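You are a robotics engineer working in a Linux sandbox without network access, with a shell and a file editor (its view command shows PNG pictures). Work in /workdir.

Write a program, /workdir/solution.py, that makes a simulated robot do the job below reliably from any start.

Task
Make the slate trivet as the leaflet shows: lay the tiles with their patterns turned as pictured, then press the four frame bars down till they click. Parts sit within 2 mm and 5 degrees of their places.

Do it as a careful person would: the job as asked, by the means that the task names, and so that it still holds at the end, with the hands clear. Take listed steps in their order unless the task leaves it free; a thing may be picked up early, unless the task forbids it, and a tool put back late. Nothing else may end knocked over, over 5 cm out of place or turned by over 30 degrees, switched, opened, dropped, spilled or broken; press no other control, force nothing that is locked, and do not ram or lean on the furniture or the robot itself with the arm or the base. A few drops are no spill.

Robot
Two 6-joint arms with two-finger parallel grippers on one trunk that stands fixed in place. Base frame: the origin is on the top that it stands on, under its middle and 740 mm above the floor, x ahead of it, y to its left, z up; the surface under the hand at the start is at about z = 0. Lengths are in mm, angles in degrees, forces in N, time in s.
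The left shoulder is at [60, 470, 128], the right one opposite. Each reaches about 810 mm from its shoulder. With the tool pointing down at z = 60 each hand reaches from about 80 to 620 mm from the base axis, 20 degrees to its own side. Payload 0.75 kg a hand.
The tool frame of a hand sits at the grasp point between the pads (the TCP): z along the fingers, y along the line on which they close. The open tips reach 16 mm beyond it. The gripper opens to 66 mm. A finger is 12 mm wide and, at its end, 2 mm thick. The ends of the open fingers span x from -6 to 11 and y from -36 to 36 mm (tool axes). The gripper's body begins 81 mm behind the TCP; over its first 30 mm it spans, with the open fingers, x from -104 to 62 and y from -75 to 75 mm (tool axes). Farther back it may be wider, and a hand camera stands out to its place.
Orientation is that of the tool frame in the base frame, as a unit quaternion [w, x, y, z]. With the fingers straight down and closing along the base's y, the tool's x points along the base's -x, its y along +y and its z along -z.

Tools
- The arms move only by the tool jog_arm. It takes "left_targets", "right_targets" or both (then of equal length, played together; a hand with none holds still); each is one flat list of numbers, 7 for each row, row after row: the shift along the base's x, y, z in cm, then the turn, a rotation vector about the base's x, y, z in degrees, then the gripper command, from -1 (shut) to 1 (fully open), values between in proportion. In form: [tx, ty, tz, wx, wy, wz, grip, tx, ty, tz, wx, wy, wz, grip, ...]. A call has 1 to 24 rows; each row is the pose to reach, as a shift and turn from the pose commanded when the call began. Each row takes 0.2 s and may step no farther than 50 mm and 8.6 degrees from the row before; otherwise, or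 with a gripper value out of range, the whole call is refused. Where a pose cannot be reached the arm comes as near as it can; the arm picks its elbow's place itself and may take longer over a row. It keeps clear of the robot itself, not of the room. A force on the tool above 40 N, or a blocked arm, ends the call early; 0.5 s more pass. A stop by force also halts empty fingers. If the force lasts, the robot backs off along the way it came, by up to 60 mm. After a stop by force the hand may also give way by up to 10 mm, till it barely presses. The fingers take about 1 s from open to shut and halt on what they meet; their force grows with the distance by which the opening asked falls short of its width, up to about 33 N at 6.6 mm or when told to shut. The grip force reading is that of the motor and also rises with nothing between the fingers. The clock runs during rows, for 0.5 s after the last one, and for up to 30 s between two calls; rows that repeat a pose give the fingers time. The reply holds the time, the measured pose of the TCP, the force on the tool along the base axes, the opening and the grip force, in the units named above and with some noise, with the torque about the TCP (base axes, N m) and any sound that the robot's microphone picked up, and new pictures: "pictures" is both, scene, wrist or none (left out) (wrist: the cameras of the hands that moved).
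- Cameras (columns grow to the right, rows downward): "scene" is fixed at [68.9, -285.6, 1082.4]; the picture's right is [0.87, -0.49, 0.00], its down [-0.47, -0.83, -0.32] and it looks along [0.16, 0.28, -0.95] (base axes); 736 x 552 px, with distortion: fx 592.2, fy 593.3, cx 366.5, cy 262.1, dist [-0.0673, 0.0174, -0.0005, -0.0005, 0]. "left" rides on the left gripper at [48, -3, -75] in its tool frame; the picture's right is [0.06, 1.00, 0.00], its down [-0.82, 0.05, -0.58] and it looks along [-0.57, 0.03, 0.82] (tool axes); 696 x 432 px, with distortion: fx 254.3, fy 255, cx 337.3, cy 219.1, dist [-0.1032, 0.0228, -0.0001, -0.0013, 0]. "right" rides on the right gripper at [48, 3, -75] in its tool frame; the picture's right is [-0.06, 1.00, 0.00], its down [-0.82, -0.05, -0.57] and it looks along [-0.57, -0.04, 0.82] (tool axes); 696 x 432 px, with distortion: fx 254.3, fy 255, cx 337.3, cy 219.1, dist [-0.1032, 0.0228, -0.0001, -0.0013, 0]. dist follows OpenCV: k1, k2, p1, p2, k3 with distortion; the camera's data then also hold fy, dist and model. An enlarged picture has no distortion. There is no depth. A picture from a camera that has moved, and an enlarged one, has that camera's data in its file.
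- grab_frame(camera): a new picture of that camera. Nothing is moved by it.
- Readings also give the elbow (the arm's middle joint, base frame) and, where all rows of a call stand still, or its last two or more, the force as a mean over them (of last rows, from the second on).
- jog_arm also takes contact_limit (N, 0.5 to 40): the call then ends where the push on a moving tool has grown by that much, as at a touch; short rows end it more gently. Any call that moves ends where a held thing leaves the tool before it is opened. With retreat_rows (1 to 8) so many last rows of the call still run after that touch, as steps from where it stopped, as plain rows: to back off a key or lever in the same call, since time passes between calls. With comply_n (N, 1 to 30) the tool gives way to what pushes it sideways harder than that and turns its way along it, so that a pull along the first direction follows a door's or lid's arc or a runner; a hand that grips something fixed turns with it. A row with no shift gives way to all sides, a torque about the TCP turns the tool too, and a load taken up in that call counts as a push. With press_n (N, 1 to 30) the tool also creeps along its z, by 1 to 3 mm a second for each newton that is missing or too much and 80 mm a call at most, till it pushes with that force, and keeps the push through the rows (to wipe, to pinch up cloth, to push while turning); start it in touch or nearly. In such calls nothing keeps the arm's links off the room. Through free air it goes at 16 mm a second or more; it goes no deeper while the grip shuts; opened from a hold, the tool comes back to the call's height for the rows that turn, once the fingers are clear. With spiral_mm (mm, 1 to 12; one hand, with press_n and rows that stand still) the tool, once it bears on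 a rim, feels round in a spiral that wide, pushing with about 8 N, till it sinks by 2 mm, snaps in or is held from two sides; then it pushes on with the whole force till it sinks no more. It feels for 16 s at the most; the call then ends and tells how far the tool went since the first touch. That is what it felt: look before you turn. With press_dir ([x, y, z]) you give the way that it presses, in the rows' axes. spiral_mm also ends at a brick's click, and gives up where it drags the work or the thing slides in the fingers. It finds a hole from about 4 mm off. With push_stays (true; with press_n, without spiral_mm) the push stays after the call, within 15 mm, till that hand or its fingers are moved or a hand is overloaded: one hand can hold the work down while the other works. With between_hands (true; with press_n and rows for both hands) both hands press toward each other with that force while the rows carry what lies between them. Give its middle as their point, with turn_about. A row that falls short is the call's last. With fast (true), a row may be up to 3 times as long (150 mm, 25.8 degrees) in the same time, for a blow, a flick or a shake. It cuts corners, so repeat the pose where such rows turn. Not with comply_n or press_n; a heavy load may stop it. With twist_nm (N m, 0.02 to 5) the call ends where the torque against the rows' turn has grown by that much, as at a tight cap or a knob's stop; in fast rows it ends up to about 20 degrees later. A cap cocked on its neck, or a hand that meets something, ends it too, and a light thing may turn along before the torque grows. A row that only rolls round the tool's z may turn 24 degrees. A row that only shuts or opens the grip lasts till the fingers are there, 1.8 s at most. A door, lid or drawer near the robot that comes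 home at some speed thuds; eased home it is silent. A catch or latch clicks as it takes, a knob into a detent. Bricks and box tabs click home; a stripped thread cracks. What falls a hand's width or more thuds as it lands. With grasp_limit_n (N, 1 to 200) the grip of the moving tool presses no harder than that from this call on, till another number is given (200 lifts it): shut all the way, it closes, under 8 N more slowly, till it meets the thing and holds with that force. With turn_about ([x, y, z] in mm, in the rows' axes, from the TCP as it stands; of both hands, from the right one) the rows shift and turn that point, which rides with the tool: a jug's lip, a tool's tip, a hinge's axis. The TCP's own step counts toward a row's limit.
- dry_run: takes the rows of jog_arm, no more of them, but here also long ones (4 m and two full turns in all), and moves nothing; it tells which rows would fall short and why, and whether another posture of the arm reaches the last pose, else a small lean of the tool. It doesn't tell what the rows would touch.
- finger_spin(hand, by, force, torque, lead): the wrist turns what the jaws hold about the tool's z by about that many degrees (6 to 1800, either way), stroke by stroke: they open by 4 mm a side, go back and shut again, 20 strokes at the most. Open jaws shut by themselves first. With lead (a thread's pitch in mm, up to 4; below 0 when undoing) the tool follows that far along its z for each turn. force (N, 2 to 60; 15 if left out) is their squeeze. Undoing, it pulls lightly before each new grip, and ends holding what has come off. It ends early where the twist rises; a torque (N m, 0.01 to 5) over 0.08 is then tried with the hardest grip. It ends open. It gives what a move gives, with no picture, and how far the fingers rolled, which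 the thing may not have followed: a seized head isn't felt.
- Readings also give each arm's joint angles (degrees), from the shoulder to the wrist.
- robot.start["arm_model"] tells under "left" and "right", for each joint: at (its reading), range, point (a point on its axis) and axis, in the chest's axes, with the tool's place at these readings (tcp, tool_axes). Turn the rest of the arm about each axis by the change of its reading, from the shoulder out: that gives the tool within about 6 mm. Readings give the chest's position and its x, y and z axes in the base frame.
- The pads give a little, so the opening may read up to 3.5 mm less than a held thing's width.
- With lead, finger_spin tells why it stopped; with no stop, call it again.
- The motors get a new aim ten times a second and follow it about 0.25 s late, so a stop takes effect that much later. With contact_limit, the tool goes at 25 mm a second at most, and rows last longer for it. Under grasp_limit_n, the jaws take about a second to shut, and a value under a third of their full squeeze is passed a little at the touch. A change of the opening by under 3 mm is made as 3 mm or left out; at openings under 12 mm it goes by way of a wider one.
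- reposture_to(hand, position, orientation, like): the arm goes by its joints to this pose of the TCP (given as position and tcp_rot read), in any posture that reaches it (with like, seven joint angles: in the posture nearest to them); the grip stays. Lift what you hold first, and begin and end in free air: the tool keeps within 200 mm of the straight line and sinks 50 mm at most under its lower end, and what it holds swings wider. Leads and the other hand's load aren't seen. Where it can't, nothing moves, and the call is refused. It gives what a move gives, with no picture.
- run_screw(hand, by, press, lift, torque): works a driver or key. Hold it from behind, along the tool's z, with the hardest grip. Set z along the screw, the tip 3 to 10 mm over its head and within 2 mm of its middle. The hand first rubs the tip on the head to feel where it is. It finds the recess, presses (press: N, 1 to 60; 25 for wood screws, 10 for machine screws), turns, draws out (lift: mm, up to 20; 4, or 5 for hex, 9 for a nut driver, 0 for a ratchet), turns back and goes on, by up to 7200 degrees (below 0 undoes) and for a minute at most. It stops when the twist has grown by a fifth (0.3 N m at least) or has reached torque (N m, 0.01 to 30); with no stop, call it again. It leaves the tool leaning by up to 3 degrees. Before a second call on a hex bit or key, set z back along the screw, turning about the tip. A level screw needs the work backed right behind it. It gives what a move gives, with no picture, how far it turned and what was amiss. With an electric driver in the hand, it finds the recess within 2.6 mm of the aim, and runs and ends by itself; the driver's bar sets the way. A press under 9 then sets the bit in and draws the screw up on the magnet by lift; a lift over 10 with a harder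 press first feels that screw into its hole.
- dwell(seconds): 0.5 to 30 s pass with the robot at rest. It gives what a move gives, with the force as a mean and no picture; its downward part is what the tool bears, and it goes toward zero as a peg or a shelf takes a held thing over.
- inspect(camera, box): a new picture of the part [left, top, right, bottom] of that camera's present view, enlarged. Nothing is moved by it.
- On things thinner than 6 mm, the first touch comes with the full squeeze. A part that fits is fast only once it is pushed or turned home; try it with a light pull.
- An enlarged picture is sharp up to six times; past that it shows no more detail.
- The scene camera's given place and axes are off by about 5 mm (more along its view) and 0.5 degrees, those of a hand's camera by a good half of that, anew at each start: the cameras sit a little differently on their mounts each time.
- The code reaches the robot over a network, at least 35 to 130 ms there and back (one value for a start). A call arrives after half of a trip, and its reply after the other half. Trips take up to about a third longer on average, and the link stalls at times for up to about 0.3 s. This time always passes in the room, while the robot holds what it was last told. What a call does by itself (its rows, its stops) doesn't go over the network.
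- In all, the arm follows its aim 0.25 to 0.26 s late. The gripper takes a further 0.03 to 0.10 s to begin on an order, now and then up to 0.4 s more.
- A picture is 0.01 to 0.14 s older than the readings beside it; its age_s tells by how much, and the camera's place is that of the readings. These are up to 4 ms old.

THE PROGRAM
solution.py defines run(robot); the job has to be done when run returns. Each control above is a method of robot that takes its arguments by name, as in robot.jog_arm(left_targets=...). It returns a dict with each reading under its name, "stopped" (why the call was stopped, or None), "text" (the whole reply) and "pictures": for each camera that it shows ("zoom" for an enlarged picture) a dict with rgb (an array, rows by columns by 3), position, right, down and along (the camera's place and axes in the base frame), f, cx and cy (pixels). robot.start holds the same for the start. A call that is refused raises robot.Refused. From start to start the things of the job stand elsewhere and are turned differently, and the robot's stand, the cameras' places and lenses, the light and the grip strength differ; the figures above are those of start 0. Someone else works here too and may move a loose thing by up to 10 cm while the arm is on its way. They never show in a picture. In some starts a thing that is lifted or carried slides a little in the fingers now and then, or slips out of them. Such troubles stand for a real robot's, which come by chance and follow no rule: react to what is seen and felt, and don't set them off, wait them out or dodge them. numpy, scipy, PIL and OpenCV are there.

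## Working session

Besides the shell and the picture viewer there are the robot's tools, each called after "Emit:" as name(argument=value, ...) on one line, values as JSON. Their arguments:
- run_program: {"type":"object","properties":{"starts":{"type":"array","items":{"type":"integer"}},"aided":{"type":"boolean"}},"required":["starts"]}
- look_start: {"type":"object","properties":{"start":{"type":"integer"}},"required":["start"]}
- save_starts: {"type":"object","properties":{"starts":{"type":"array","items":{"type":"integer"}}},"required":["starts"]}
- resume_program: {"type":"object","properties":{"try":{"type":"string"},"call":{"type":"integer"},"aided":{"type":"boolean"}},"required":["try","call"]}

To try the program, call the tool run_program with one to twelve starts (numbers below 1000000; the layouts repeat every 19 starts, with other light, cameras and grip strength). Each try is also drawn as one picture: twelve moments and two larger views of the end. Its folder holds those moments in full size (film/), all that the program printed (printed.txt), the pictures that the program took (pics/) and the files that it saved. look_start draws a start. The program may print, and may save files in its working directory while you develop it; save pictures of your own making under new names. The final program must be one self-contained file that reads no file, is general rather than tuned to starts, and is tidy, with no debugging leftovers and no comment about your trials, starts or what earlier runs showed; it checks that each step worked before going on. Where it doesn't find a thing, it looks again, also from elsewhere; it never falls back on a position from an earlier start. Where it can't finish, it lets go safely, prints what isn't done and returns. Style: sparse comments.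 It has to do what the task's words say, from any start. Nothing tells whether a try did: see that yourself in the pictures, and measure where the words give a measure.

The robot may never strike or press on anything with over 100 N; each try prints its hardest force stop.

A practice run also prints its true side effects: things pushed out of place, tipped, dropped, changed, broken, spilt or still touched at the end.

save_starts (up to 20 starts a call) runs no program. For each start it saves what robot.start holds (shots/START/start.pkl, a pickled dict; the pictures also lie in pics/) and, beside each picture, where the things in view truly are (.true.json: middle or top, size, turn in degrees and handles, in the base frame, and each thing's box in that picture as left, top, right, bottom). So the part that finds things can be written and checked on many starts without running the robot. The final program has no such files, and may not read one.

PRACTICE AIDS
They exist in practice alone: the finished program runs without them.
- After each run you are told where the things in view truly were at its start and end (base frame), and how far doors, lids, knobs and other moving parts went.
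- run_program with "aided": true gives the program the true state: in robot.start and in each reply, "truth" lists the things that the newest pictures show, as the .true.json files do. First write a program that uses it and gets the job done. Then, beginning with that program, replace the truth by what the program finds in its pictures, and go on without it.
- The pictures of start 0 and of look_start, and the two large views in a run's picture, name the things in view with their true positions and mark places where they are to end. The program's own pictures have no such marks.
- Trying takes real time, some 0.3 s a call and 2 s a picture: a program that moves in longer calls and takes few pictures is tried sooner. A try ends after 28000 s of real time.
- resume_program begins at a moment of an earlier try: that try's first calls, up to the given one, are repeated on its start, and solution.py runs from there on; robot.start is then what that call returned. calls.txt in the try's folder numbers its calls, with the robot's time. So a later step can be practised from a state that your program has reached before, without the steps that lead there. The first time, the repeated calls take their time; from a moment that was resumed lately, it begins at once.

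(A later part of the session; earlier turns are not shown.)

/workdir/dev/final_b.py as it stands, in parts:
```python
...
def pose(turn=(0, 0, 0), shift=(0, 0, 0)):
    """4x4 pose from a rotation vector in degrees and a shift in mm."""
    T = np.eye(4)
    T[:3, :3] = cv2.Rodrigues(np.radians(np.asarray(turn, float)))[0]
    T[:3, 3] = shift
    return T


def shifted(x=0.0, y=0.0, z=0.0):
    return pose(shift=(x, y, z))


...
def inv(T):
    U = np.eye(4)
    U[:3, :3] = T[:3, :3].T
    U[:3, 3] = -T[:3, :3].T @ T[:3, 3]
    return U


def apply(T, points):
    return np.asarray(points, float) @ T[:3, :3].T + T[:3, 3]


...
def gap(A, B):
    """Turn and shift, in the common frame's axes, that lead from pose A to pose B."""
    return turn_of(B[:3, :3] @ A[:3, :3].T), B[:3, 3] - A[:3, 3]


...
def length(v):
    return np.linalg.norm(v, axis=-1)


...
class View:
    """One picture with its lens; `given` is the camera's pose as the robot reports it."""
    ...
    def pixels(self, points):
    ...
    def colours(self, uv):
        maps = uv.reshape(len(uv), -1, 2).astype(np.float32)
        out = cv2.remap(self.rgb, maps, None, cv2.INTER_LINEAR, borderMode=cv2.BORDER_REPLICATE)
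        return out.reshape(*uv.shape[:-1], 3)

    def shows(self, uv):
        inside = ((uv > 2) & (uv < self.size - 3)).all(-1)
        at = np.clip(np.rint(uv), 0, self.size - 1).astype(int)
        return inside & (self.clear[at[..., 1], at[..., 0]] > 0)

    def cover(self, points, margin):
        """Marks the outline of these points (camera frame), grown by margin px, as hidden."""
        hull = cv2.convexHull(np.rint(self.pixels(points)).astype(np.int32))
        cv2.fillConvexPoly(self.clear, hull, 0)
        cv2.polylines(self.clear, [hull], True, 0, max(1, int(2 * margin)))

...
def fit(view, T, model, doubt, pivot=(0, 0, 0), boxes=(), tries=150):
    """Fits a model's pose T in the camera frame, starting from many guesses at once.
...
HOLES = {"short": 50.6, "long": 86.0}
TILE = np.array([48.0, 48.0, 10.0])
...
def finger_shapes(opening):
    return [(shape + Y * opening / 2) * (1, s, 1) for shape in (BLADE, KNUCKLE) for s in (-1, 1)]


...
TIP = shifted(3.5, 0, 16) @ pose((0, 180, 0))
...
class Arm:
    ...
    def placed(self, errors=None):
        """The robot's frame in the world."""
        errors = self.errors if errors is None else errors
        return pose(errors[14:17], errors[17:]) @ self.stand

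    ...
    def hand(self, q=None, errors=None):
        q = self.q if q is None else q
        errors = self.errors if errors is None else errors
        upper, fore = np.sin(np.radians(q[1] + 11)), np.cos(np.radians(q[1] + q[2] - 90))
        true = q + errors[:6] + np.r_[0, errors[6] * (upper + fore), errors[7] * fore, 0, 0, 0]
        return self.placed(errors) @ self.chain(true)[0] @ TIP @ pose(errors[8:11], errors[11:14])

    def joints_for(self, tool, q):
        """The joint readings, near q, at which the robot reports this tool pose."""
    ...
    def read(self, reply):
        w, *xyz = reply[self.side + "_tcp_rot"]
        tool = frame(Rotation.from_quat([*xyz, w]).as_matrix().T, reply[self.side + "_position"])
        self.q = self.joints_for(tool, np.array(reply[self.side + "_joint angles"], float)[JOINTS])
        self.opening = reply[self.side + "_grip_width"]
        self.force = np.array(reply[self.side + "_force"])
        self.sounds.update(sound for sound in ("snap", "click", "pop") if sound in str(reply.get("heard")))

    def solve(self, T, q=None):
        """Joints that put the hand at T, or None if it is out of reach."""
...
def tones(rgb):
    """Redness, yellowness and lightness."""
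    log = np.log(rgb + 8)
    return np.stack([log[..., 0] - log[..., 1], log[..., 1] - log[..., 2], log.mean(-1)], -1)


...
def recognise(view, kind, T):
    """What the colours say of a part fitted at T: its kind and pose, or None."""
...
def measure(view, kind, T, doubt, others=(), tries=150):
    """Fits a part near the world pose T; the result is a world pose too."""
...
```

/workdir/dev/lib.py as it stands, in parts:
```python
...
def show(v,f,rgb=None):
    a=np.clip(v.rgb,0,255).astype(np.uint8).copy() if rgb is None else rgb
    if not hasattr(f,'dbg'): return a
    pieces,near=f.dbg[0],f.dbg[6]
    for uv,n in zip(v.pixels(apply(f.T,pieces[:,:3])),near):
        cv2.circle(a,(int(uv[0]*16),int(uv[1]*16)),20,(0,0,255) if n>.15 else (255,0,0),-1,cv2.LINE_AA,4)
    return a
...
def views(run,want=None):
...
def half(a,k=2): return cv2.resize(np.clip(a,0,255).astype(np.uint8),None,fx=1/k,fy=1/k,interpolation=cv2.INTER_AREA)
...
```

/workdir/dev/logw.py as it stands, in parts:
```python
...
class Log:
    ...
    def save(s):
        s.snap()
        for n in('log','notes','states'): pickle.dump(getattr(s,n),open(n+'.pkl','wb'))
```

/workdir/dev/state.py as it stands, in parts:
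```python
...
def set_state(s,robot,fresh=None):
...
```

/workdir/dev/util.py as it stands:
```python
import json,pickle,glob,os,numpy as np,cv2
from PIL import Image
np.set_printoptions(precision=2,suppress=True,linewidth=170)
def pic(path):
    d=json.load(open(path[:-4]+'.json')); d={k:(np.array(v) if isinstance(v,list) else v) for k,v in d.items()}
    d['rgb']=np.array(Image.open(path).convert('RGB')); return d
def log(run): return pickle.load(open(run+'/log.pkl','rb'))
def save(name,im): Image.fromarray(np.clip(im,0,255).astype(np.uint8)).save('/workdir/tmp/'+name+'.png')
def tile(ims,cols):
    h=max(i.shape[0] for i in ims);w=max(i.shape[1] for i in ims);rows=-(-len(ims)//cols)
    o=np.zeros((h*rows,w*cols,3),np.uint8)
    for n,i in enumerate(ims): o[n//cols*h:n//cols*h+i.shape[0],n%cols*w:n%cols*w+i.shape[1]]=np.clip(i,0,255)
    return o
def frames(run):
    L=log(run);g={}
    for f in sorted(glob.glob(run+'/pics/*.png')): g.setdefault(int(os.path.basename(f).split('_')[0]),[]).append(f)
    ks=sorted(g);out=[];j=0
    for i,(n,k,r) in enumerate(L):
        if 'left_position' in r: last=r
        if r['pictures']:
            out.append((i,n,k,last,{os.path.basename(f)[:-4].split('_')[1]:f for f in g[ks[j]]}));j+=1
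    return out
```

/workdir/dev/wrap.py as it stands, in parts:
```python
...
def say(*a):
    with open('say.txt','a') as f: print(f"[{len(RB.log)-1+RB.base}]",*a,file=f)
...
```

View /workdir/tmp/c101.png

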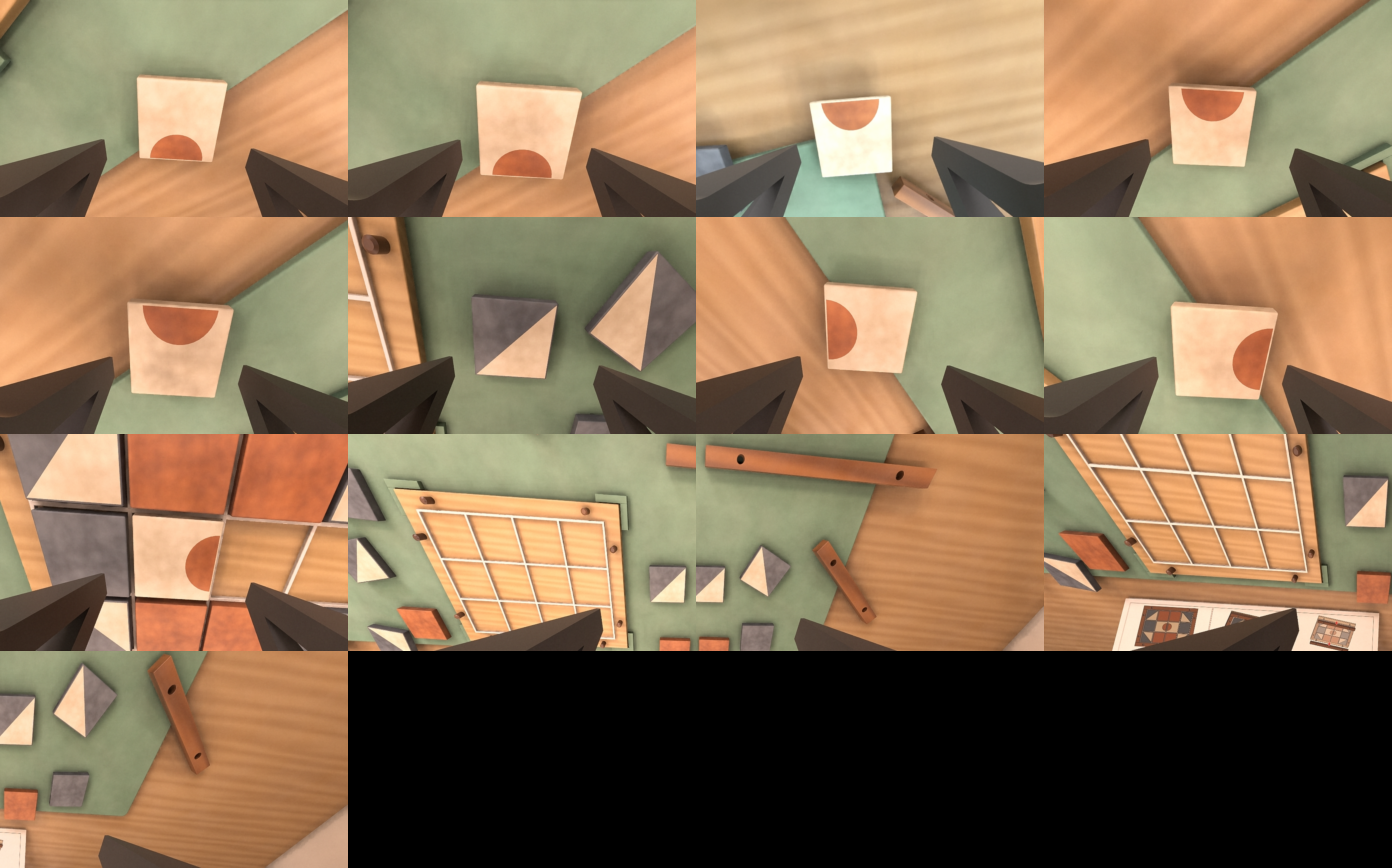

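```bash
cd /workdir/dev; cat > g9.py <<'E'
from lib import *
from multiprocessing import Pool
def samp(v,P):
    c=apply(inv(v.pose),P);uv=v.pixels(c);ok=v.shows(uv)&(c[:,2]>20)
    return v.colours(uv)[ok]
def one(run):
    try:
        V=views(run,['calib','pick']); S=pickle.load(open(run+'/states.pkl','rb'))
    except Exception as e: return []
    cal=[v for v in V if v.n['tag']=='calib']
    if not cal: return []
    last=max(v.n['index'] for v in cal)
    k=min([k for k in S if k>=last+1] or [max(S)])
    try: j=set_state(S[k],None)
    except Exception: return []
    out=[]
    for a in j.arms:
        R={'wood':[],'rib':[],'mat':[],'gray':[],'cream':[],'rust':[],'dark':[],'disc':[]}
        for v in cal:
            if v.n['side']!=a.side: continue
            v.pose=a.hand(v.q)@a.eye
            f=fit(v,inv(v.pose),base_edges,(.5,.5,.5,1.5,1.5,1.5),a.hand(v.q)[:3,3],(),20)
            if f.support<.95: continue
            v.pose=inv(f.T)
            wood=np.array([(i*52+a_,(k-1.5)*52+b,0) for i in(-1,0,1) for k in range(4) for a_ in(-12,-4,4,12) for b in(-12,-4,4,12)],float)
            rib=np.array([((i-1.5)*52,y,3) for i in range(4) for y in range(-100,101,5)],float)
            mat=np.array([(x,s*140,-10) for s in(-1,1) for x in range(-60,61,4)]+[(-112,y,-10) for y in range(-80,81,4)],float)
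            for n,P in(('wood',wood),('rib',rib),('mat',mat)):
                c=samp(v,P)
                if len(c)>10: R[n].append(np.median(c,0))
        for v in V:
            if v.n['side']!=a.side or v.n['tag']!='pick': continue
            ks=[k for k in S if k>=v.n['index']]
            if not ks: continue
            tip=(v.pose@inv(v.n['eye']))[:3,3]
            ps=[p for p in S[min(ks)]['parts'] if p['kind'] not in HOLES and length(p['T'][:3,3]-tip)<60]
            if not ps: continue
            p=min(ps,key=lambda p:length(p['T'][:3,3]-tip))
            x,y=(q.ravel() for q in np.meshgrid(*[np.linspace(-18,18,13)]*2));P=apply(p['T'],np.stack([x,y,0*x+5],1));d=np.hypot(x-23,y)
            for n,m in {'gray':[('gray',x<99)],'rust':[('rust',x<99)],'sun':[('cream',d>22),('disc',d<11)],'corner':[('cream',x+y>6),('dark',x+y<-6)]}[p['kind']]:
                c=samp(v,P[m])
                if len(c)>5: R[n].append(np.median(c,0))
        out.append((run[14:],a.side,R))
    return out
if __name__=='__main__':
    runs=[r for r in sorted(glob.glob('/workdir/runs/0[23]*')) if os.path.exists(r+'/states.pkl')]
    seen={}
    for r in runs: 
        if len(os.listdir(r+'/pics'))>200: seen[r.split('start')[-1]]=r
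    print(len(seen))
    with Pool(2) as p: R=sum(p.map(one,list(seen.values())),[])
    pickle.dump(R,open('/workdir/tmp/tones.pkl','wb'))
E
time python3 g9.py; cat > h1.py <<'E'
from lib import *
R=pickle.load(open('/workdir/tmp/tones.pkl','rb'))
rows=[]
for run,side,D in R:
    m={k:(np.median(tones(np.array(v)),0) if v else np.full(3,np.nan)) for k,v in D.items()}
    rows.append((m['wood'][0],run,side,m,D))
for _,run,side,m,D in sorted(rows,key=lambda r:r[0])[::3]+[r for r in rows if 'start101' in r[1]]:
    print(run[4:],side[0],*[f"{k} {m[k][0]:.2f} {m[k][1]:.2f}" for k in m],'| L',f"{m['wood'][2]:.2f} {m['rib'][2]:.2f} {m['gray'][2]:.2f}")
for ref in('wood','rib','mat'):
  for k in('gray','cream','rust','dark','disc'):
    A=np.array([np.r_[r[3][ref],r[3][k]] for r in rows]);A=A[np.isfinite(A).all(1)]
    o=[]
    for c in range(3):
        p=np.polyfit(A[:,c],A[:,3+c],1);o+=[f"sd {A[:,3+c].std():.3f} slope {p[0]:.2f} res {(A[:,3+c]-np.polyval(p,A[:,c])).std():.3f} |"]
    print(ref,k,len(A),*o)
E
python3 h1.py
```

```text
35
start63 r wood 0.11 0.24 rib -0.01 -0.00 mat -0.25 0.10 gray -0.10 -0.09 cream 0.02 0.09 rust 0.35 0.27 dark -0.09 -0.08 disc 0.36 0.27 | L 5.32 5.56 4.84
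start35 r wood 0.12 0.31 rib 0.00 0.00 mat -0.14 0.16 gray 0.01 -0.02 cream 0.01 0.11 rust 0.45 0.32 dark 0.02 -0.02 disc 0.47 0.33 | L 5.39 5.57 5.06
start73 r wood 0.13 0.26 rib -0.02 -0.00 mat -0.23 0.11 gray -0.09 -0.09 cream 0.01 0.07 rust 0.38 0.26 dark -0.08 -0.08 disc 0.38 0.27 | L 5.25 5.52 4.99
start51 r wood 0.14 0.30 rib -0.00 0.02 mat -0.23 0.17 gray -0.07 -0.04 cream 0.03 0.14 rust 0.38 0.32 dark -0.07 -0.04 disc 0.33 0.25 | L 5.24 5.56 4.92
start96 r wood 0.14 0.33 rib -0.03 0.00 mat -0.21 0.16 gray -0.06 -0.03 cream 0.01 0.12 rust 0.40 0.40 dark -0.06 -0.03 disc 0.42 0.41 | L 5.26 5.55 4.92
start98 r wood 0.14 0.34 rib -0.00 0.00 mat -0.21 0.18 gray -0.05 -0.02 cream -0.00 0.09 rust 0.40 0.38 dark -0.04 -0.00 disc 0.37 0.33 | L 5.27 5.57 5.07
start40 r wood 0.15 0.28 rib 0.00 0.00 mat -0.20 0.14 gray -0.05 -0.05 cream 0.05 0.11 rust 0.40 0.33 dark -0.05 -0.05 disc 0.38 0.27 | L 5.30 5.57 5.03
start44 r wood 0.15 0.29 rib 0.00 0.00 mat -0.17 0.15 gray -0.02 -0.03 cream 0.04 0.12 rust 0.40 0.29 dark -0.03 -0.04 disc 0.43 0.33 | L 5.33 5.57 5.03
start33 l wood 0.16 0.29 rib 0.00 0.01 mat -0.20 0.13 gray -0.04 -0.05 cream 0.06 0.11 rust 0.41 0.28 dark -0.05 -0.06 disc 0.41 0.28 | L 5.26 5.56 4.73
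start62 l wood 0.17 0.29 rib 0.01 -0.02 mat -0.16 0.15 gray -0.01 -0.03 cream 0.08 0.12 rust 0.43 0.32 dark -0.01 -0.03 disc 0.40 0.27 | L 5.31 5.55 4.72
start65 r wood 0.17 0.27 rib 0.00 0.00 mat -0.18 0.11 gray -0.03 -0.08 cream 0.06 0.10 rust 0.39 0.23 dark -0.03 -0.08 disc 0.42 0.27 | L 5.29 5.57 4.93
start36 r wood 0.18 0.33 rib 0.00 0.00 mat -0.14 0.20 gray 0.02 -0.00 cream 0.07 0.16 rust 0.45 0.35 dark 0.02 0.01 disc 0.38 0.29 | L 5.34 5.57 5.00
start69 r wood 0.18 0.32 rib -0.00 0.00 mat -0.17 0.15 gray -0.05 -0.07 cream -0.00 0.06 rust 0.36 0.24 dark -0.05 -0.06 disc 0.41 0.28 | L 5.25 5.57 5.08
start73 l wood 0.18 0.30 rib 0.00 0.01 mat -0.19 0.14 gray -0.04 -0.05 cream 0.10 0.14 rust 0.41 0.25 dark -0.02 -0.03 disc 0.41 0.25 | L 5.23 5.57 4.82
start39 r wood 0.19 0.34 rib -0.00 0.02 mat -0.16 0.19 gray -0.01 0.00 cream 0.08 0.17 rust 0.44 0.38 dark -0.01 0.00 disc 0.45 0.38 | L 5.26 5.55 5.00
start68 r wood 0.19 0.36 rib 0.00 0.03 mat -0.15 0.20 gray -0.01 0.01 cream 0.07 0.16 rust 0.43 0.34 dark 0.00 0.02 disc 0.35 0.22 | L 5.29 5.56 5.07
start24 r wood 0.19 0.35 rib 0.00 0.02 mat -0.16 0.18 gray -0.02 -0.03 cream 0.08 0.14 rust 0.44 0.36 dark -0.01 -0.01 disc 0.42 0.34 | L 5.25 5.56 4.90
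start34 l wood 0.19 0.33 rib 0.00 0.03 mat -0.16 0.17 gray -0.00 -0.01 cream 0.10 0.16 rust 0.44 0.30 dark -0.01 -0.02 disc 0.42 0.29 | L 5.22 5.56 4.74
start44 l wood 0.20 0.35 rib 0.01 0.03 mat -0.14 0.20 gray 0.01 -0.00 cream 0.11 0.18 rust 0.45 0.33 dark 0.02 0.01 disc 0.42 0.27 | L 5.16 5.47 4.71
start49 r wood 0.21 0.38 rib 0.00 0.03 mat -0.15 0.21 gray -0.00 0.02 cream 0.09 0.19 rust 0.44 0.38 dark 0.00 0.03 disc 0.44 0.37 | L 5.23 5.56 4.88
start68 l wood 0.21 0.37 rib 0.00 0.01 mat -0.11 0.21 gray 0.04 0.03 cream 0.16 0.22 rust 0.46 0.32 dark 0.04 0.03 disc 0.52 0.38 | L 5.30 5.57 4.77
start41 l wood 0.22 0.33 rib 0.03 0.04 mat -0.14 0.19 gray 0.02 0.02 cream 0.12 0.17 rust 0.46 0.34 dark 0.04 0.02 disc 0.47 0.37 | L 5.19 5.50 4.51
start39 l wood 0.22 0.38 rib 0.01 0.04 mat -0.12 0.23 gray 0.05 0.05 cream 0.13 0.21 rust 0.49 0.40 dark 0.04 0.05 disc 0.47 0.38 | L 5.26 5.55 4.66
start101 l wood 0.30 0.40 rib 0.05 0.09 mat -0.02 0.25 gray nan nan cream 0.16 0.22 rust 0.56 0.37 dark 0.13 0.05 disc 0.57 0.37 | L 5.24 5.51 nan
start101 l wood 0.30 0.40 rib 0.05 0.09 mat -0.02 0.25 gray nan nan cream 0.16 0.22 rust 0.56 0.37 dark 0.13 0.05 disc 0.57 0.37 | L 5.24 5.51 nan
start101 r wood 0.16 0.30 rib -0.00 0.00 mat -0.19 0.14 gray -0.04 -0.06 cream 0.05 0.11 rust 0.40 0.31 dark -0.05 -0.06 disc 0.40 0.30 | L 5.29 5.57 4.98
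wood gray 69 sd 0.036 slope 0.97 res 0.020 | sd 0.038 slope 0.92 res 0.017 | sd 0.174 slope 1.39 res 0.148 |
wood cream 70 sd 0.040 slope 0.96 res 0.024 | sd 0.040 slope 0.90 res 0.021 | sd 0.089 slope 0.88 res 0.067 |
wood rust 70 sd 0.039 slope 0.93 res 0.022 | sd 0.049 slope 0.98 res 0.031 | sd 0.122 slope 1.10 res 0.098 |
wood dark 70 sd 0.039 slope 0.99 res 0.020 | sd 0.038 slope 0.89 res 0.016 | sd 0.148 slope 1.24 res 0.123 |
wood disc 70 sd 0.042 slope 0.90 res 0.029 | sd 0.048 slope 0.82 res 0.036 | sd 0.099 slope 0.80 res 0.084 |
rib gray 69 sd 0.036 slope 1.45 res 0.027 | sd 0.038 slope 1.27 res 0.029 | sd 0.174 slope 1.78 res 0.157 |
rib cream 70 sd 0.040 slope 1.56 res 0.031 | sd 0.040 slope 1.32 res 0.029 | sd 0.089 slope 1.21 res 0.073 |
rib rust 70 sd 0.039 slope 1.49 res 0.029 | sd 0.049 slope 1.02 res 0.044 | sd 0.122 slope 1.52 res 0.104 |
rib dark 70 sd 0.039 slope 1.58 res 0.029 | sd 0.038 slope 1.12 res 0.029 | sd 0.148 slope 1.64 res 0.131 |
rib disc 70 sd 0.042 slope 1.31 res 0.036 | sd 0.048 slope 0.81 res 0.044 | sd 0.099 slope 1.06 res 0.088 |
mat gray 69 sd 0.036 slope 1.03 res 0.010 | sd 0.038 slope 1.05 res 0.010 | sd 0.174 slope 1.48 res 0.130 |
mat cream 70 sd 0.040 slope 0.76 res 0.028 | sd 0.040 slope 0.99 res 0.018 | sd 0.089 slope 0.82 res 0.062 |
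mat rust 70 sd 0.039 slope 0.91 res 0.017 | sd 0.049 slope 1.12 res 0.027 | sd 0.122 slope 1.07 res 0.090 |
mat dark 70 sd 0.039 slope 1.00 res 0.010 | sd 0.038 slope 1.01 res 0.010 | sd 0.148 slope 1.24 res 0.113 |
mat disc 70 sd 0.042 slope 0.84 res 0.028 | sd 0.048 slope 0.80 res 0.038 | sd 0.099 slope 0.84 res 0.075 |
real	0m34.004s
user	0m56.353s
sys	0m3.272s
```

```bash
cd /workdir/dev; grep -v "  base\|  down\|  slid\|  above\|  inward\|  relaxed\|  hold\|  press" ../runs/032_start98/say.txt | cut -c1-170 | grep -B7 -A6 TROUBLE; cat > h2.py <<'E'
from lib import *
import sys
ims=[]
for st in (96,95,99):
    fs=sorted(glob.glob(f'/workdir/runs/031_start{st}/pics/*_zoom.json'),key=lambda f:int(os.path.basename(f).split('_')[0]))
    F=[json.load(open(f))['f'] for f in fs]
    wid=[i for i,f in enumerate(F) if f<345]
    print(st,[(os.path.basename(fs[i])[:4],round(F[i])) for i in wid])
    for i in wid:
        if i-1 not in wid:
            a=half(pic(fs[i-1][:-5]+'.png')['rgb'],2).copy();cv2.putText(a,f'{st} {os.path.basename(fs[i-1])[:4]}',(5,20),0,.6,(255,255,0),2);ims.append(a)
save('ns',tile(ims,4))
E
python3 h2.py
```

```text
[241]   grasp [ 0.15 -0.15 -0.25 -0.14  0.32  0.33] [-1.   0.8  0.1]
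[242]   width 46.9 [ 0.15 -0.15 -0.25 -0.04  0.32  0.32] [-0.6  0.1  0.5]
[267]   part rust 1.0 37 [ 0.34 -0.54 -0.38  0.13 -0.19 -0.34] [1.28 0.72 0.23 0.08 0.07 0.3 ]
[271]   part rust 1.0 37 [-0.82  0.33  0.01  0.35  0.    1.15] [0.63 1.17 0.23 0.07 0.09 0.28]
[271] SEAT rust [52. 26.] [-1.11  0.96 -0.26] [ 0.12 -0.17 -0.51] [-0.58 -1.38  0.35 -0.45]
[299] survey 15 Counter({'rust': 1})
[332] survey 15 Counter({'rust': 1})
[334] TROUBLE there is no place to look from
[362] survey 15 Counter({'rust': 1})
[396] survey 15 Counter({'rust': 1})
[398] TROUBLE there is no place to look from
[399] TAKE gray left 0.8 [ 73.15 261.86  -5.91] 2 grasp [ 0.  0. 90.] [0. 0. 0.] 59.0 to [ 0. 78.  5.] True
[402]   part gray 1.0 37 [ 1.11  1.81  0.65 -0.87  0.5   2.26] [0.56 1.18 0.28 0.07 0.12 0.31]
[404]   part gray 1.0 37 [ 0.74  0.85 -0.16 -0.    0.36  0.2 ] [0.42 0.82 0.22 0.06 0.09 0.22]
[407]   grasp [-0.04 -0.11 -0.15 -0.12 -0.5   0.54] [-0.1  0.  -0.6]
[408]   width 46.9 [-0.12 -0.19 -0.24  0.28 -0.93  0.43] [ 1.8 -1.5  2. ]
[429]   part gray 1.0 37 [ 0.22  0.03  0.01  0.03 -0.47  0.41] [0.48 0.96 0.23 0.06 0.09 0.25]
96 [('119_', 290), ('156_', 290), ('195_', 290), ('233_', 290), ('273_', 290), ('307_', 290), ('772_', 340), ('774_', 340), ('780_', 340), ('787_', 340), ('796_', 340), ('827_', 340), ('829_', 340), ('834_', 340), ('841_', 340), ('849_', 340), ('864_', 340), ('866_', 340), ('872_', 340), ('879_', 340), ('889_', 340), ('907_', 340), ('910_', 340), ('915_', 340), ('922_', 340), ('933_', 340)]
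95 [('342_', 290), ('373_', 290), ('421_', 290), ('597_', 290), ('697_', 340), ('700_', 340), ('706_', 340), ('713_', 340), ('722_', 340), ('734_', 340), ('736_', 340), ('742_', 340), ('749_', 340), ('758_', 340), ('773_', 340), ('775_', 340), ('780_', 340), ('789_', 340), ('802_', 340), ('823_', 340), ('825_', 340), ('831_', 340), ('838_', 340), ('851_', 340)]
99 [('151_', 290), ('233_', 290), ('638_', 340), ('640_', 340), ('645_', 340), ('653_', 340), ('661_', 340), ('676_', 290), ('689_', 340), ('691_', 340), ('697_', 340), ('704_', 340), ('712_', 340), ('727_', 340), ('729_', 340), ('734_', 340), ('741_', 340), ('751_', 340), ('765_', 340), ('767_', 340), ('773_', 340), ('779_', 340), ('792_', 340)]
```

View /workdir/tmp/ns.png

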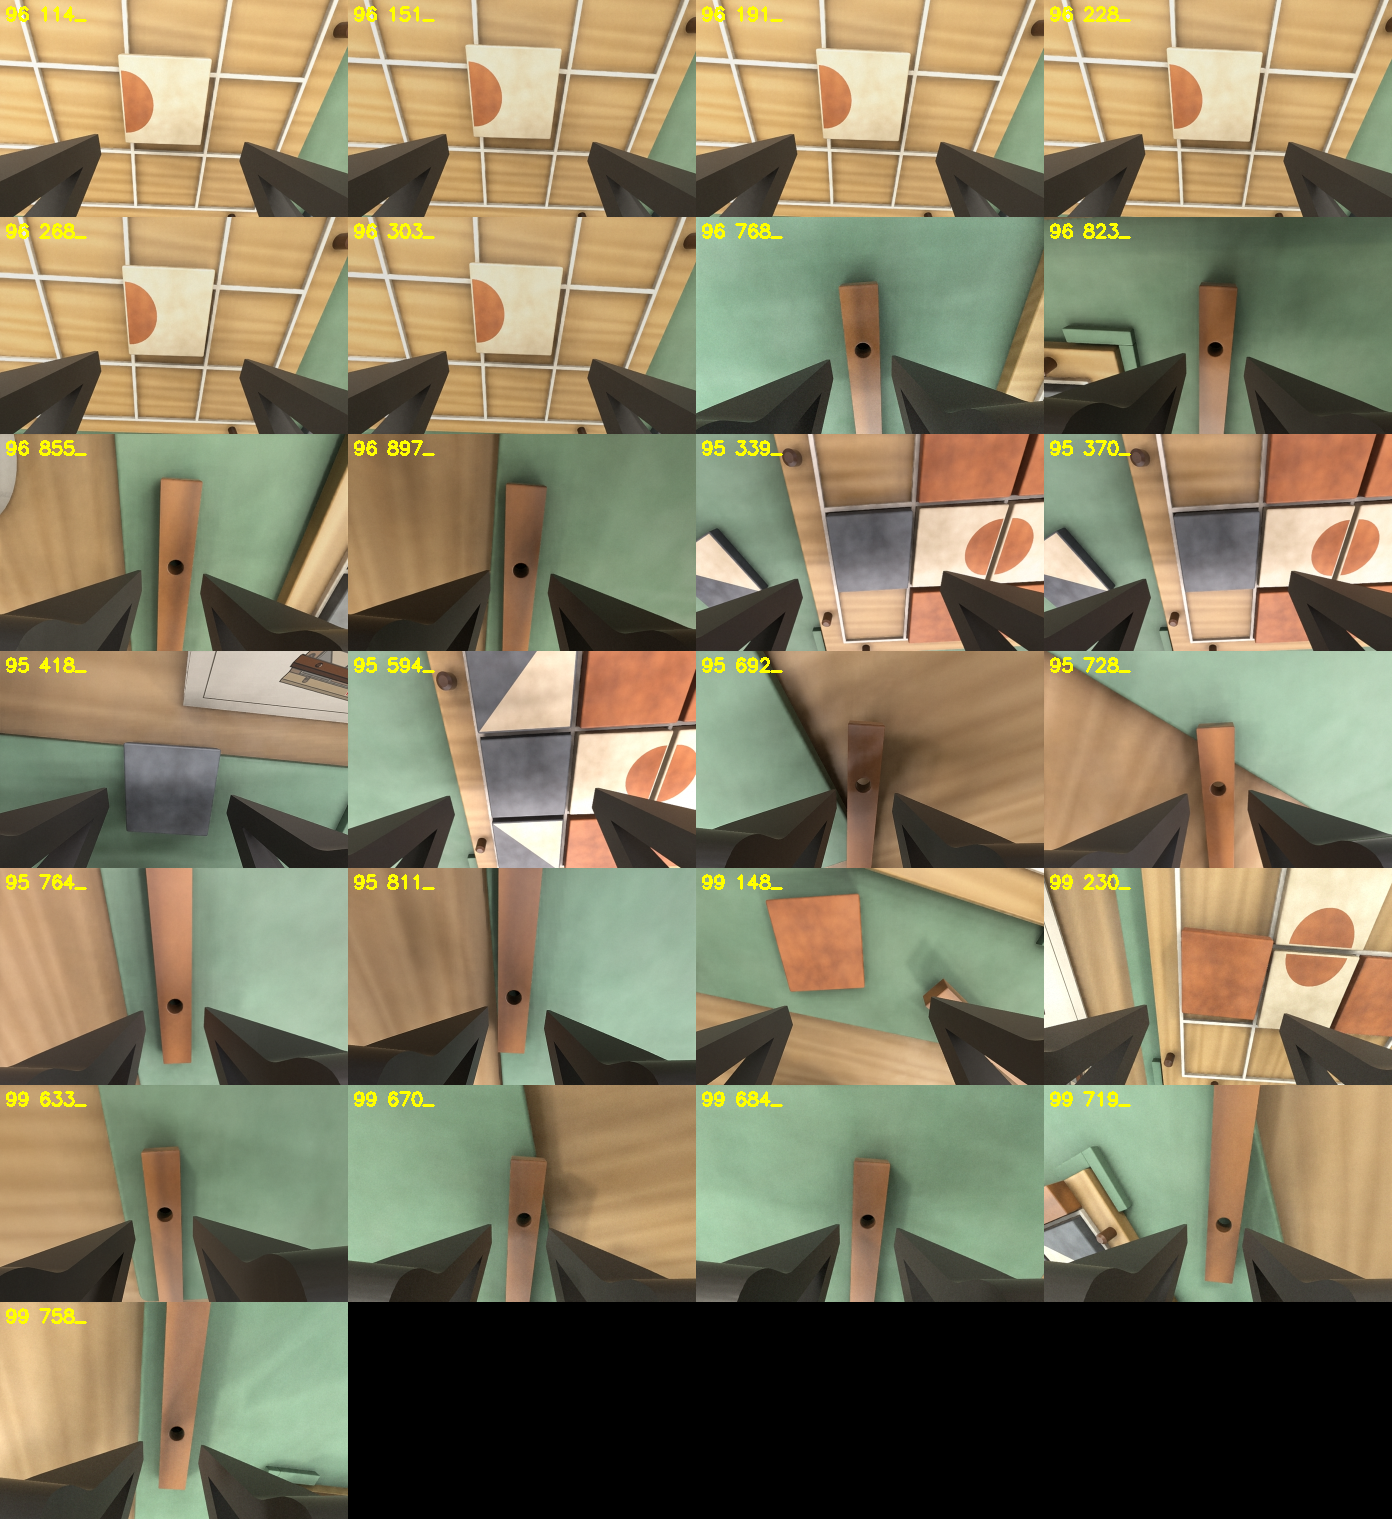

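```bash
cd /workdir/dev; cat > h3.py <<'E'
from lib import *
S=pickle.load(open('/workdir/runs/032_start96/states.pkl','rb'));j=set_state(S[100],None)
ims=[]
for n in (110,114,151,191,228):
    fn=glob.glob(f'/workdir/runs/031_start96/pics/{n:03d}_zoom.png')
    if not fn: print('no',n); continue
    v=View(pic(fn[0]))
    a=min(j.arms,key=lambda a:-a.sign*v.given[1,3]) 
    for a in j.arms[1:]:
        q=a.joints_for(v.given@inv(a.mount),a.solve(a.placed()@v.given@inv(a.mount)@TIP))
        v.pose=a.hand(q)@a.eye
        for g in finger_shapes(66): v.cover(apply(inv(a.eye),g),0.012*v.focal[0])
        box=[(inv(v.pose)@shifted(0,-26,5),TILE)]
        f=fit(v,inv(v.pose),base_edges,(.5,.5,.5,1.5,1.5,1.5),a.hand(q)[:3,3],box,100)
        print(n,a.side,'base',round(f.support,2),np.r_[gap(v.pose,inv(f.T))])
        v.pose=inv(f.T)
        T=pose(Z*90,(0,-26,5))
        for d in((2.5,2.5,2,2,2,1.5),(6,6,5,5,5,4)):
            g=measure(v,'sun',T,d)
            print('   ',round(g.support,2),g.pieces,np.r_[gap(T,g.T)],recognise(v,'sun',g.T) and recognise(v,'sun',g.T)[0])
        g.T=inv(v.pose)@g.T
        ims.append(show(v,g,show(v,f)))
save('s96',tile(ims[:4],2))
E
python3 h3.py; ls ../runs/031_start96/pics | grep png | sed -n 30,50p | tr '\n' ' '; grep "SEAT sun" ../runs/032_start96/say.txt
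```

```text
no 110
114 right base 0.52 [-0.4  -1.24  2.17 -0.77 -0.73  2.34]
    0.35 44 [-1.73 -3.    0.77  3.13  3.43 -1.07] None
    0.52 44 [-1.16  1.81  0.09 10.98  4.57  4.94] sun
151 right base 0.54 [-0.43 -1.71  2.2  -3.08 -0.52  2.47]
    0.45 44 [ 0.32  1.75 -0.75  3.91  0.76  0.43] None
    0.51 44 [-0.95  0.99  0.17  8.49  5.4   4.69] sun
191 right base 0.54 [-0.42 -1.61  2.17 -2.74 -0.67  2.56]
    0.37 44 [-1.55 -0.86  0.64  2.4   2.62 -1.95] None
    0.52 44 [-1.86 -1.79  0.63  9.48  3.95  4.6 ] sun
228 right base 0.55 [-0.39 -1.56  2.15 -2.26 -0.76  2.81]
    0.42 44 [-1.54  0.39  0.47  2.41  2.19 -2.36] None
    1.0 44 [ 0.77  3.52  0.1  15.5   3.78  4.72] sun
075_zoom.png 077_zoom.png 078_zoom.png 083_zoom.png 086_zoom.png 098_zoom.png 101_zoom.png 114_zoom.png 119_zoom.png 123_zoom.png 127_zoom.png 134_zoom.png 138_zoom.png 151_zoom.png 156_zoom.png 162_zoom.png 165_zoom.png 173_zoom.png 177_zoom.png 191_zoom.png 195_zoom.png [97] SEAT sun [  0. -26.] [0.86 0.75 0.9 ] [-0.14  0.24 -0.75] [-1.42 -0.8  -0.7  -0.08]
[130] SEAT sun [ 0. 26.] [ 4.46 -0.82 -0.38] [0.46 1.9  2.04] [ 3.55  4.22 -0.18  0.49]
[140] SEAT sun [ 0. 26.] [-0.25  0.31 -0.11] [-0.47 -0.56  0.07] [ 0.09 -0.17  0.3   0.04]
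[454] SEAT sun [  0. -26.] [ 0.01 -0.24  0.56] [-0.22 -0.01  0.03] [ 0.12 -0.07  0.13 -0.06]
[466] SEAT sun [ 0. 26.] [-0.12 -0.19 -0.17] [-0.51 -0.4   0.1 ] [-0.03  0.13  0.07  0.23]
[498] SEAT sun [ 0. 26.] [ 0.   -0.58 -0.1 ] [-0.52 -0.46  0.44] [0.19 0.68 0.19 0.68]
```

View /workdir/tmp/s96.png

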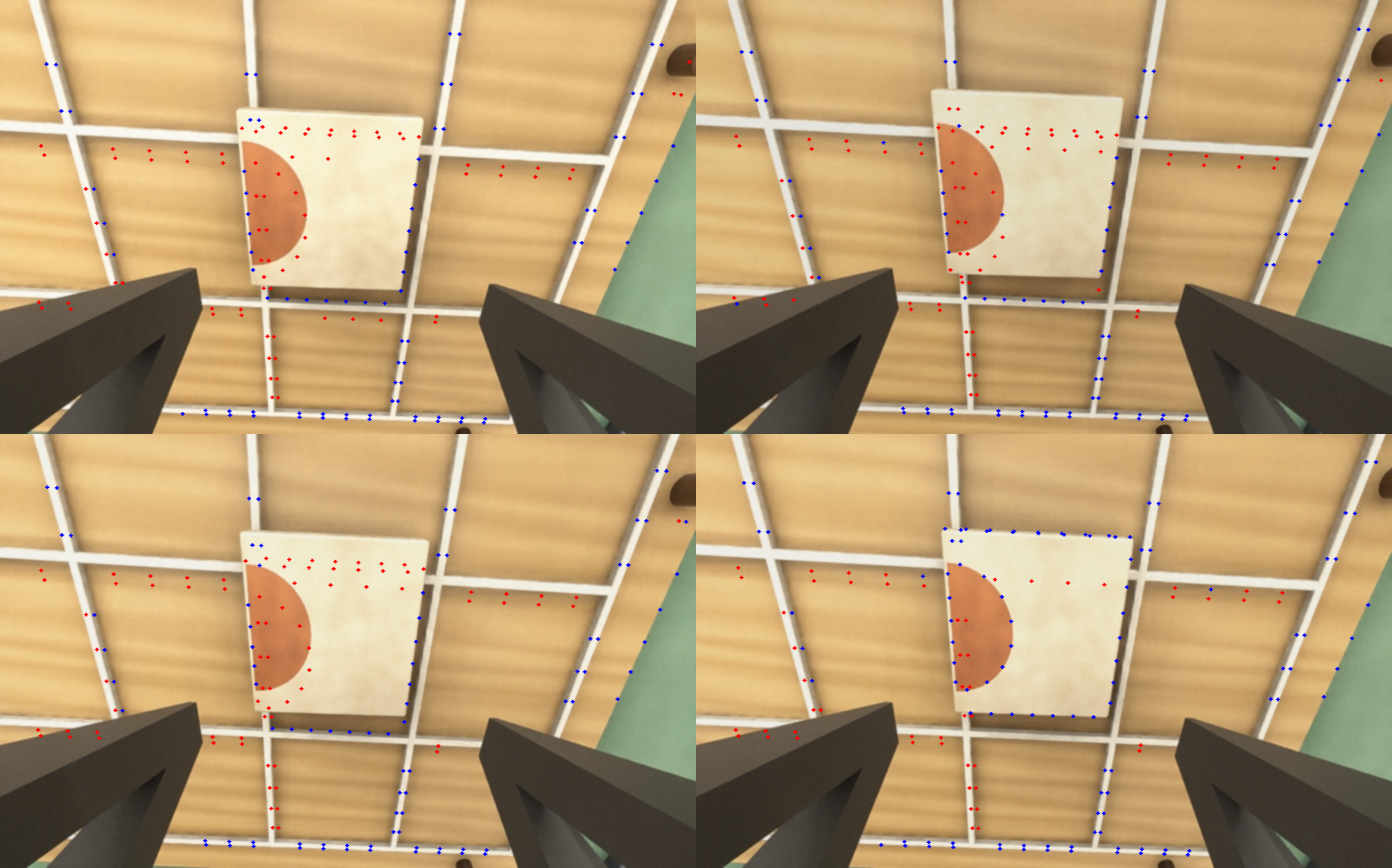

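```bash
cd /workdir/dev; sed -i 's/j.arms\[1:\]/j.arms[:1]/; s/(110,114,151,191,228)/(98,101,114,119,151,191,228)/' h3.py; python3 h3.py
```

```text
98 left base 0.78 [-0.08  0.02  0.02  0.28 -0.08 -0.08]
    0.35 44 [ 1.67 -4.67 -0.4   2.93  5.06  1.38] None
    0.47 44 [-0.28  0.67 -0.66 -8.44  4.13  6.17] sun
101 left base 0.75 [-0.05  0.08  0.    0.62 -0.08 -0.31]
    0.46 44 [ 1.35 -3.43 -0.4   2.83  2.83  0.71] None
    1.0 44 [-2.28  2.51  0.   -2.61  0.19 14.23] sun
114 left base 0.92 [-0.07  0.    0.01  0.54 -0.87  0.11]
    0.51 44 [-0.82  1.26  0.46  2.41  4.39  3.52] sun
    0.99 44 [ 0.07  0.85  0.82 10.34  4.51  3.67] sun
119 left base 0.97 [ 0.09  0.09  0.02  0.94 -1.8   0.93]
    0.56 44 [-0.3   0.77  0.2  -3.87  4.05 -0.08] None
    1.0 44 [-0.61 -1.03  0.08 10.73  4.26  1.95] sun
151 left base 0.92 [-0.04  0.04  0.    0.39 -0.85 -0.07]
    0.46 44 [-0.34 -0.51  0.04  3.51  0.6  -0.49] None
    1.0 35 [ 0.35  0.55  0.88 12.94  5.42  3.86] sun
191 left base 0.89 [-0.07  0.01 -0.01  0.13 -0.89  0.14]
    0.53 44 [-1.13 -1.34  0.86  1.75  3.76  3.2 ] None
    1.0 44 [ 0.31  1.29  1.01 11.65  3.99  3.71] sun
228 left base 0.92 [-0.04  0.05  0.02  0.63 -0.96  0.25]
    0.52 44 [-0.82 -0.48  0.56  1.89  3.53  3.27] None
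    1.0 44 [ 0.23  1.23  0.81 10.9   3.69  3.73] sun
```

View /workdir/tmp/s96.png

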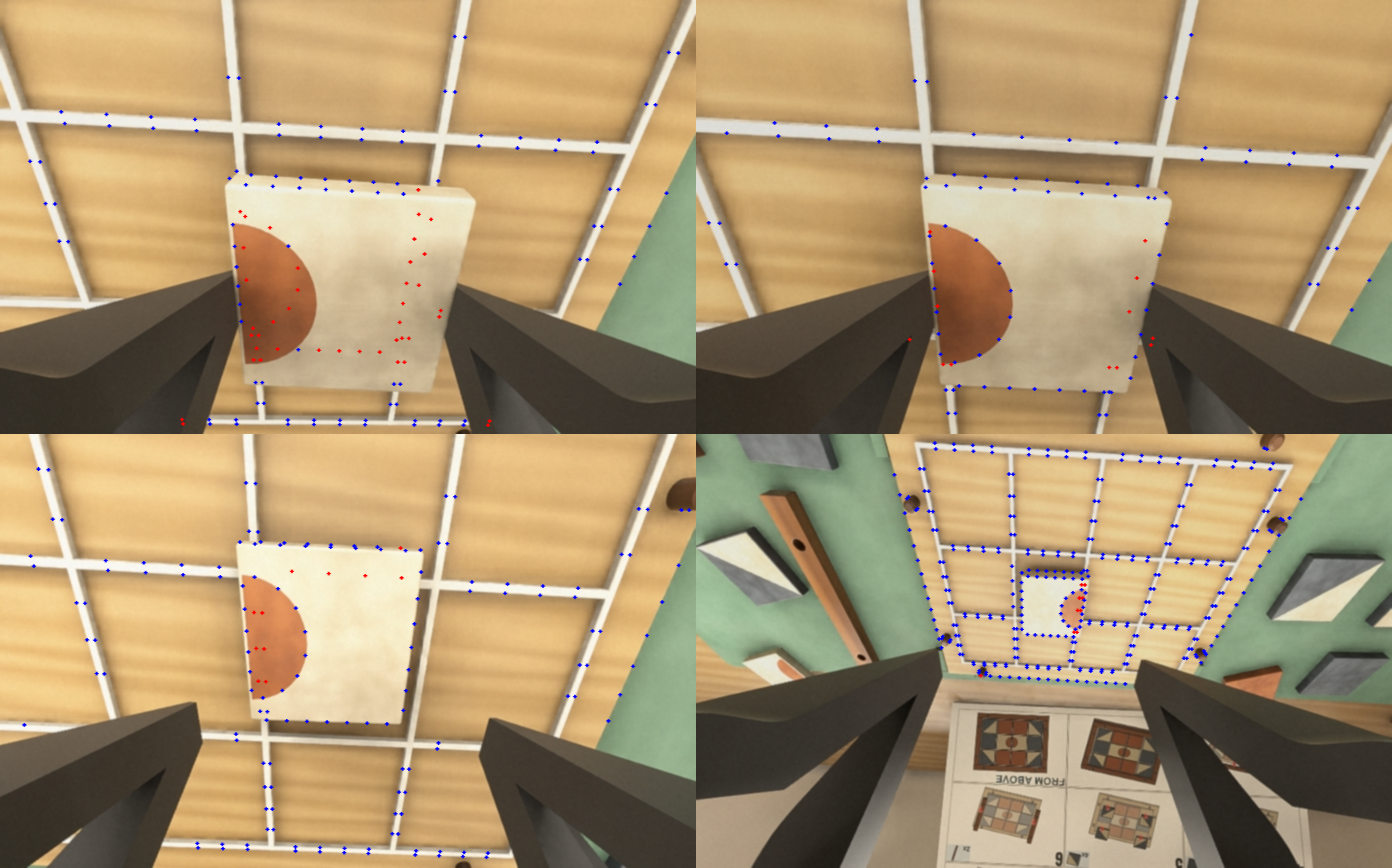

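```bash
cd /workdir/dev; cat > h4.py <<'E'
import re,glob,numpy as np
np.set_printoptions(precision=2,suppress=True,linewidth=170)
n=0;bad=[];A=[]
for f in sorted(glob.glob('/workdir/runs/02[3-9]*/say.txt')+glob.glob('/workdir/runs/03*/say.txt')):
    L=open(f).read().split('\n');blk=None
    for i,l in enumerate(L):
        num=lambda l:[float(x) for x in re.findall(r'-?\d+\.\d*(?:e-?\d+)?',l.split(']',1)[1].replace('. ','.0 ').replace('.]','.0]'))]
        if ' inward ' in l: blk=[l];inw=np.array(num(l))
        elif blk is not None:
            blk.append(l)
            if ' relaxed ' in l:
                v=np.array(num(l));n+=1;over=(v[3:6]*inw).max()
                dn=[num(x) for x in blk if ' down ' in x][-1]
                seat=next((x for x in L[i:i+12] if 'SEAT' in x or 'TROUBLE' in x),'')
                A.append((over,dn[5],v[5]))
                if over>2.5: bad.append((f[14:-8],blk,seat))
                blk=None
A=np.array(A);print(n,len(bad),np.percentile(A,(1,10,50,90,99),axis=0))
for f,b,s in bad[-6:]: print(f,*[x[:110] for x in b],s[:150],sep='\n')
E
python3 h4.py
```

```text
250 22 [[0.   1.38 0.56]
 [0.   1.89 1.1 ]
 [1.34 3.05 2.06]
 [2.41 3.71 3.29]
 [3.08 4.18 5.69]]
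028_start51
[75]   inward [ 1. -1.  0.]
[75]   above [ 2.51  2.49  0.12 -1.22  3.11  7.94] [-0.2  0.3 -1.4]
[76]   down [ 2.03  2.49 -0.13 -0.97  1.35  2.68] [0.5 1.  7.1]
[77]   slid [ 2.92  3.21 -0.04 -0.49  0.27  2.36] [-5.5 10.3 10.5]
[78]   slid [1. 0.] 2 [ 2.35  2.48  0.12  2.92 -0.19  1.68] [-2.4 -1.2  1.5]
[79]   relaxed [ 2.35  2.48  0.12  2.82 -0.09  1.58] [-1.9  1.7  0. ]
[85] SEAT sun [ 0. 26.] [-0.58 -0.29  0.05] [ 0.39 -0.4  -0.58] [-0.95 -0.7  -0.46 -0.22]
028_start51
[165]   inward [-1.  1.  0.]
[165]   above [-2.32 -2.78  0.21  2.44 -0.82  8.43] [ 1.8  2.9 -0.4]
[166]   down [-2.17 -2.65  0.06  1.57 -1.69  3.79] [-0.2 -2.5  7.8]
[167]   slid [-1.98 -2.55 -0.54  0.42  2.1   3.81] [ 1.1 -0.6  2.5]
[168]   slid [-1. -0.] 2 [-2.37 -2.55 -0.   -1.49  2.46  2.21] [-0.1 -4.2  1.3]
[169]   relaxed [-2.27 -2.43  0.01 -1.42  2.56  2.17] [ 1.  -1.6 -0.3]
[175] SEAT rust [ 52. -26.] [-0.25  0.15  0.06] [-0.43 -0.53 -0.15] [-0.11  0.02 -0.32 -0.19]
028_start51
[369]   inward [1. 1. 0.]
[369]   above [-2.62  2.53 -0.13 -2.19 -2.38  7.26] [ 1.3  2.9 -0.7]
[370]   down [-1.97  2.24  0.19 -1.7  -1.06  3.31] [0.7 0.1 9.6]
[371]   slid [-2.32  2.39  0.06  1.66  2.23  2.35] [-2.6 -4.2 -0.6]
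[372]   relaxed [-2.32  2.38  0.05  1.66  2.53  2.45] [ 1.1  2.6 -0.3]
[378] SEAT corner [-52. -78.] [-0.33  1.18  0.18] [-0.21  0.47 -0.26] [ 0.38  0.1  -0.61 -0.89]
032_start101
[603]   inward [1. 1. 0.]
[603]   above [-2.3   2.41  0.16 -3.43 -1.8   7.55] [ 1.1  1.8 -1.8]
[604]   down [-1.99  2.08 -0.33 -1.17 -2.02  4.34] [-2.  -2.4  0.7]
[605]   down [-1.99  2.08 -0.33 -1.17 -2.02  4.34] [-1.7 -3.2  4.6]
[606]   down [-1.91  1.99 -0.01 -0.73 -1.5   4.03] [-2.2 -3.7  9. ]
[607]   slid [-2.47  2.42 -0.08  1.06  1.76  2.22] [ -7.2 -11.1   6.8]
[608]   relaxed [-2.47  2.42 -0.07  1.77  2.57  5.81] [-0.7 -2.5 -0.6]
[615] SEAT corner [-52. -78.] [ 0.72 -0.61 -0.06] [-0.38 -0.46  0.62] [0.07 0.67 0.57 1.17]
032_start98
[126]   inward [ 1. -1.  0.]
[126]   above [ 2.14  2.29 -0.16 -1.75  1.06  6.77] [ 0.8 -1.5  0.2]
[127]   down [ 1.91  2.4   0.06 -1.03  0.    6.  ] [-1.7 -0.6 12.2]
[128]   down [ 1.79  2.4   0.06 -1.04 -0.53  5.88] [-1.5  1.7 13.6]
[129]   down [ 1.45  2.18  0.03 -0.98 -0.43  5.65] [-0.4  1.6 16.9]
[130]   slid [ 2.38  2.75 -0.33 -0.52 -1.5   6.13] [-10.1  18.5  15.7]
[131]   slid [1. 0.] 2 [ 2.26  2.75 -0.33 -0.43 -1.63  6.5 ] [-8.8 13.3  6.4]
[132]   slid [1. 0.] 4 [ 2.04  2.64 -0.22  1.37 -1.61  6.48] [-8.3  9.9  8.5]
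[133]   relaxed [2.27 2.53 0.59 5.45 0.26 5.13] [0.8 0.7 1. ]
[142] SEAT sun [ 0. 26.] [-0.08 -4.49 -0.42] [5.07 0.46 1.66] [-0.26  3.5  -0.21  3.55]
032_start98
[415]   inward [ 1. -1.  0.]
[415]   above [ 2.74  2.79  0.26 -2.93  2.97  7.94] [-0.2  2.  -1.3]
[416]   down [ 2.17  2.41 -0.2  -1.72  1.54  2.07] [ 0.2 -0.1 10.3]
[417]   slid [ 3.15  2.72 -0.31 -0.84  1.85  2.06] [-7.3 11.8  7.6]
[418]   slid [1. 0.] 2 [ 2.26  2.34 -0.02  3.15  1.96  1.27] [ 0.7 -2.1  0.9]
[419]   slid [-0. -1.] 2 [2.83 2.57 0.01 3.12 1.84 1.01] [-5.6 11.8  3.1]
[420]   slid [-0. -1.] 4 [2.91 2.65 0.01 3.1  1.57 1.01] [-7.2 14.6  8.4]
[421]   slid [-0. -1.] 6 [2.91 2.65 0.02 2.81 1.28 1.11] [-6.3 16.3 -1.4]
[422]   slid [-0. -1.] 2 [2.75 2.49 0.01 2.84 1.21 0.91] [-1.4  4.7  9.2]
[423]   slid [-0. -1.] 4 [2.91 2.48 0.18 2.77 1.17 1.03] [-5.5 15.2  3.1]
[424]   slid [-0. -1.] 6 [2.91 2.47 0.18 2.77 0.97 1.13] [-2.4 15.4 -2.4]
[425]   relaxed [2.75 2.48 0.17 2.85 0.82 1.1 ] [ 0.8 -2.6  3.8]
[433] SEAT gray [ 0. 78.] [ 0.14 -0.04  0.01] [ 0.02 -0.22 -0.27] [-0.35 -0.23 -0.31 -0.19]
```

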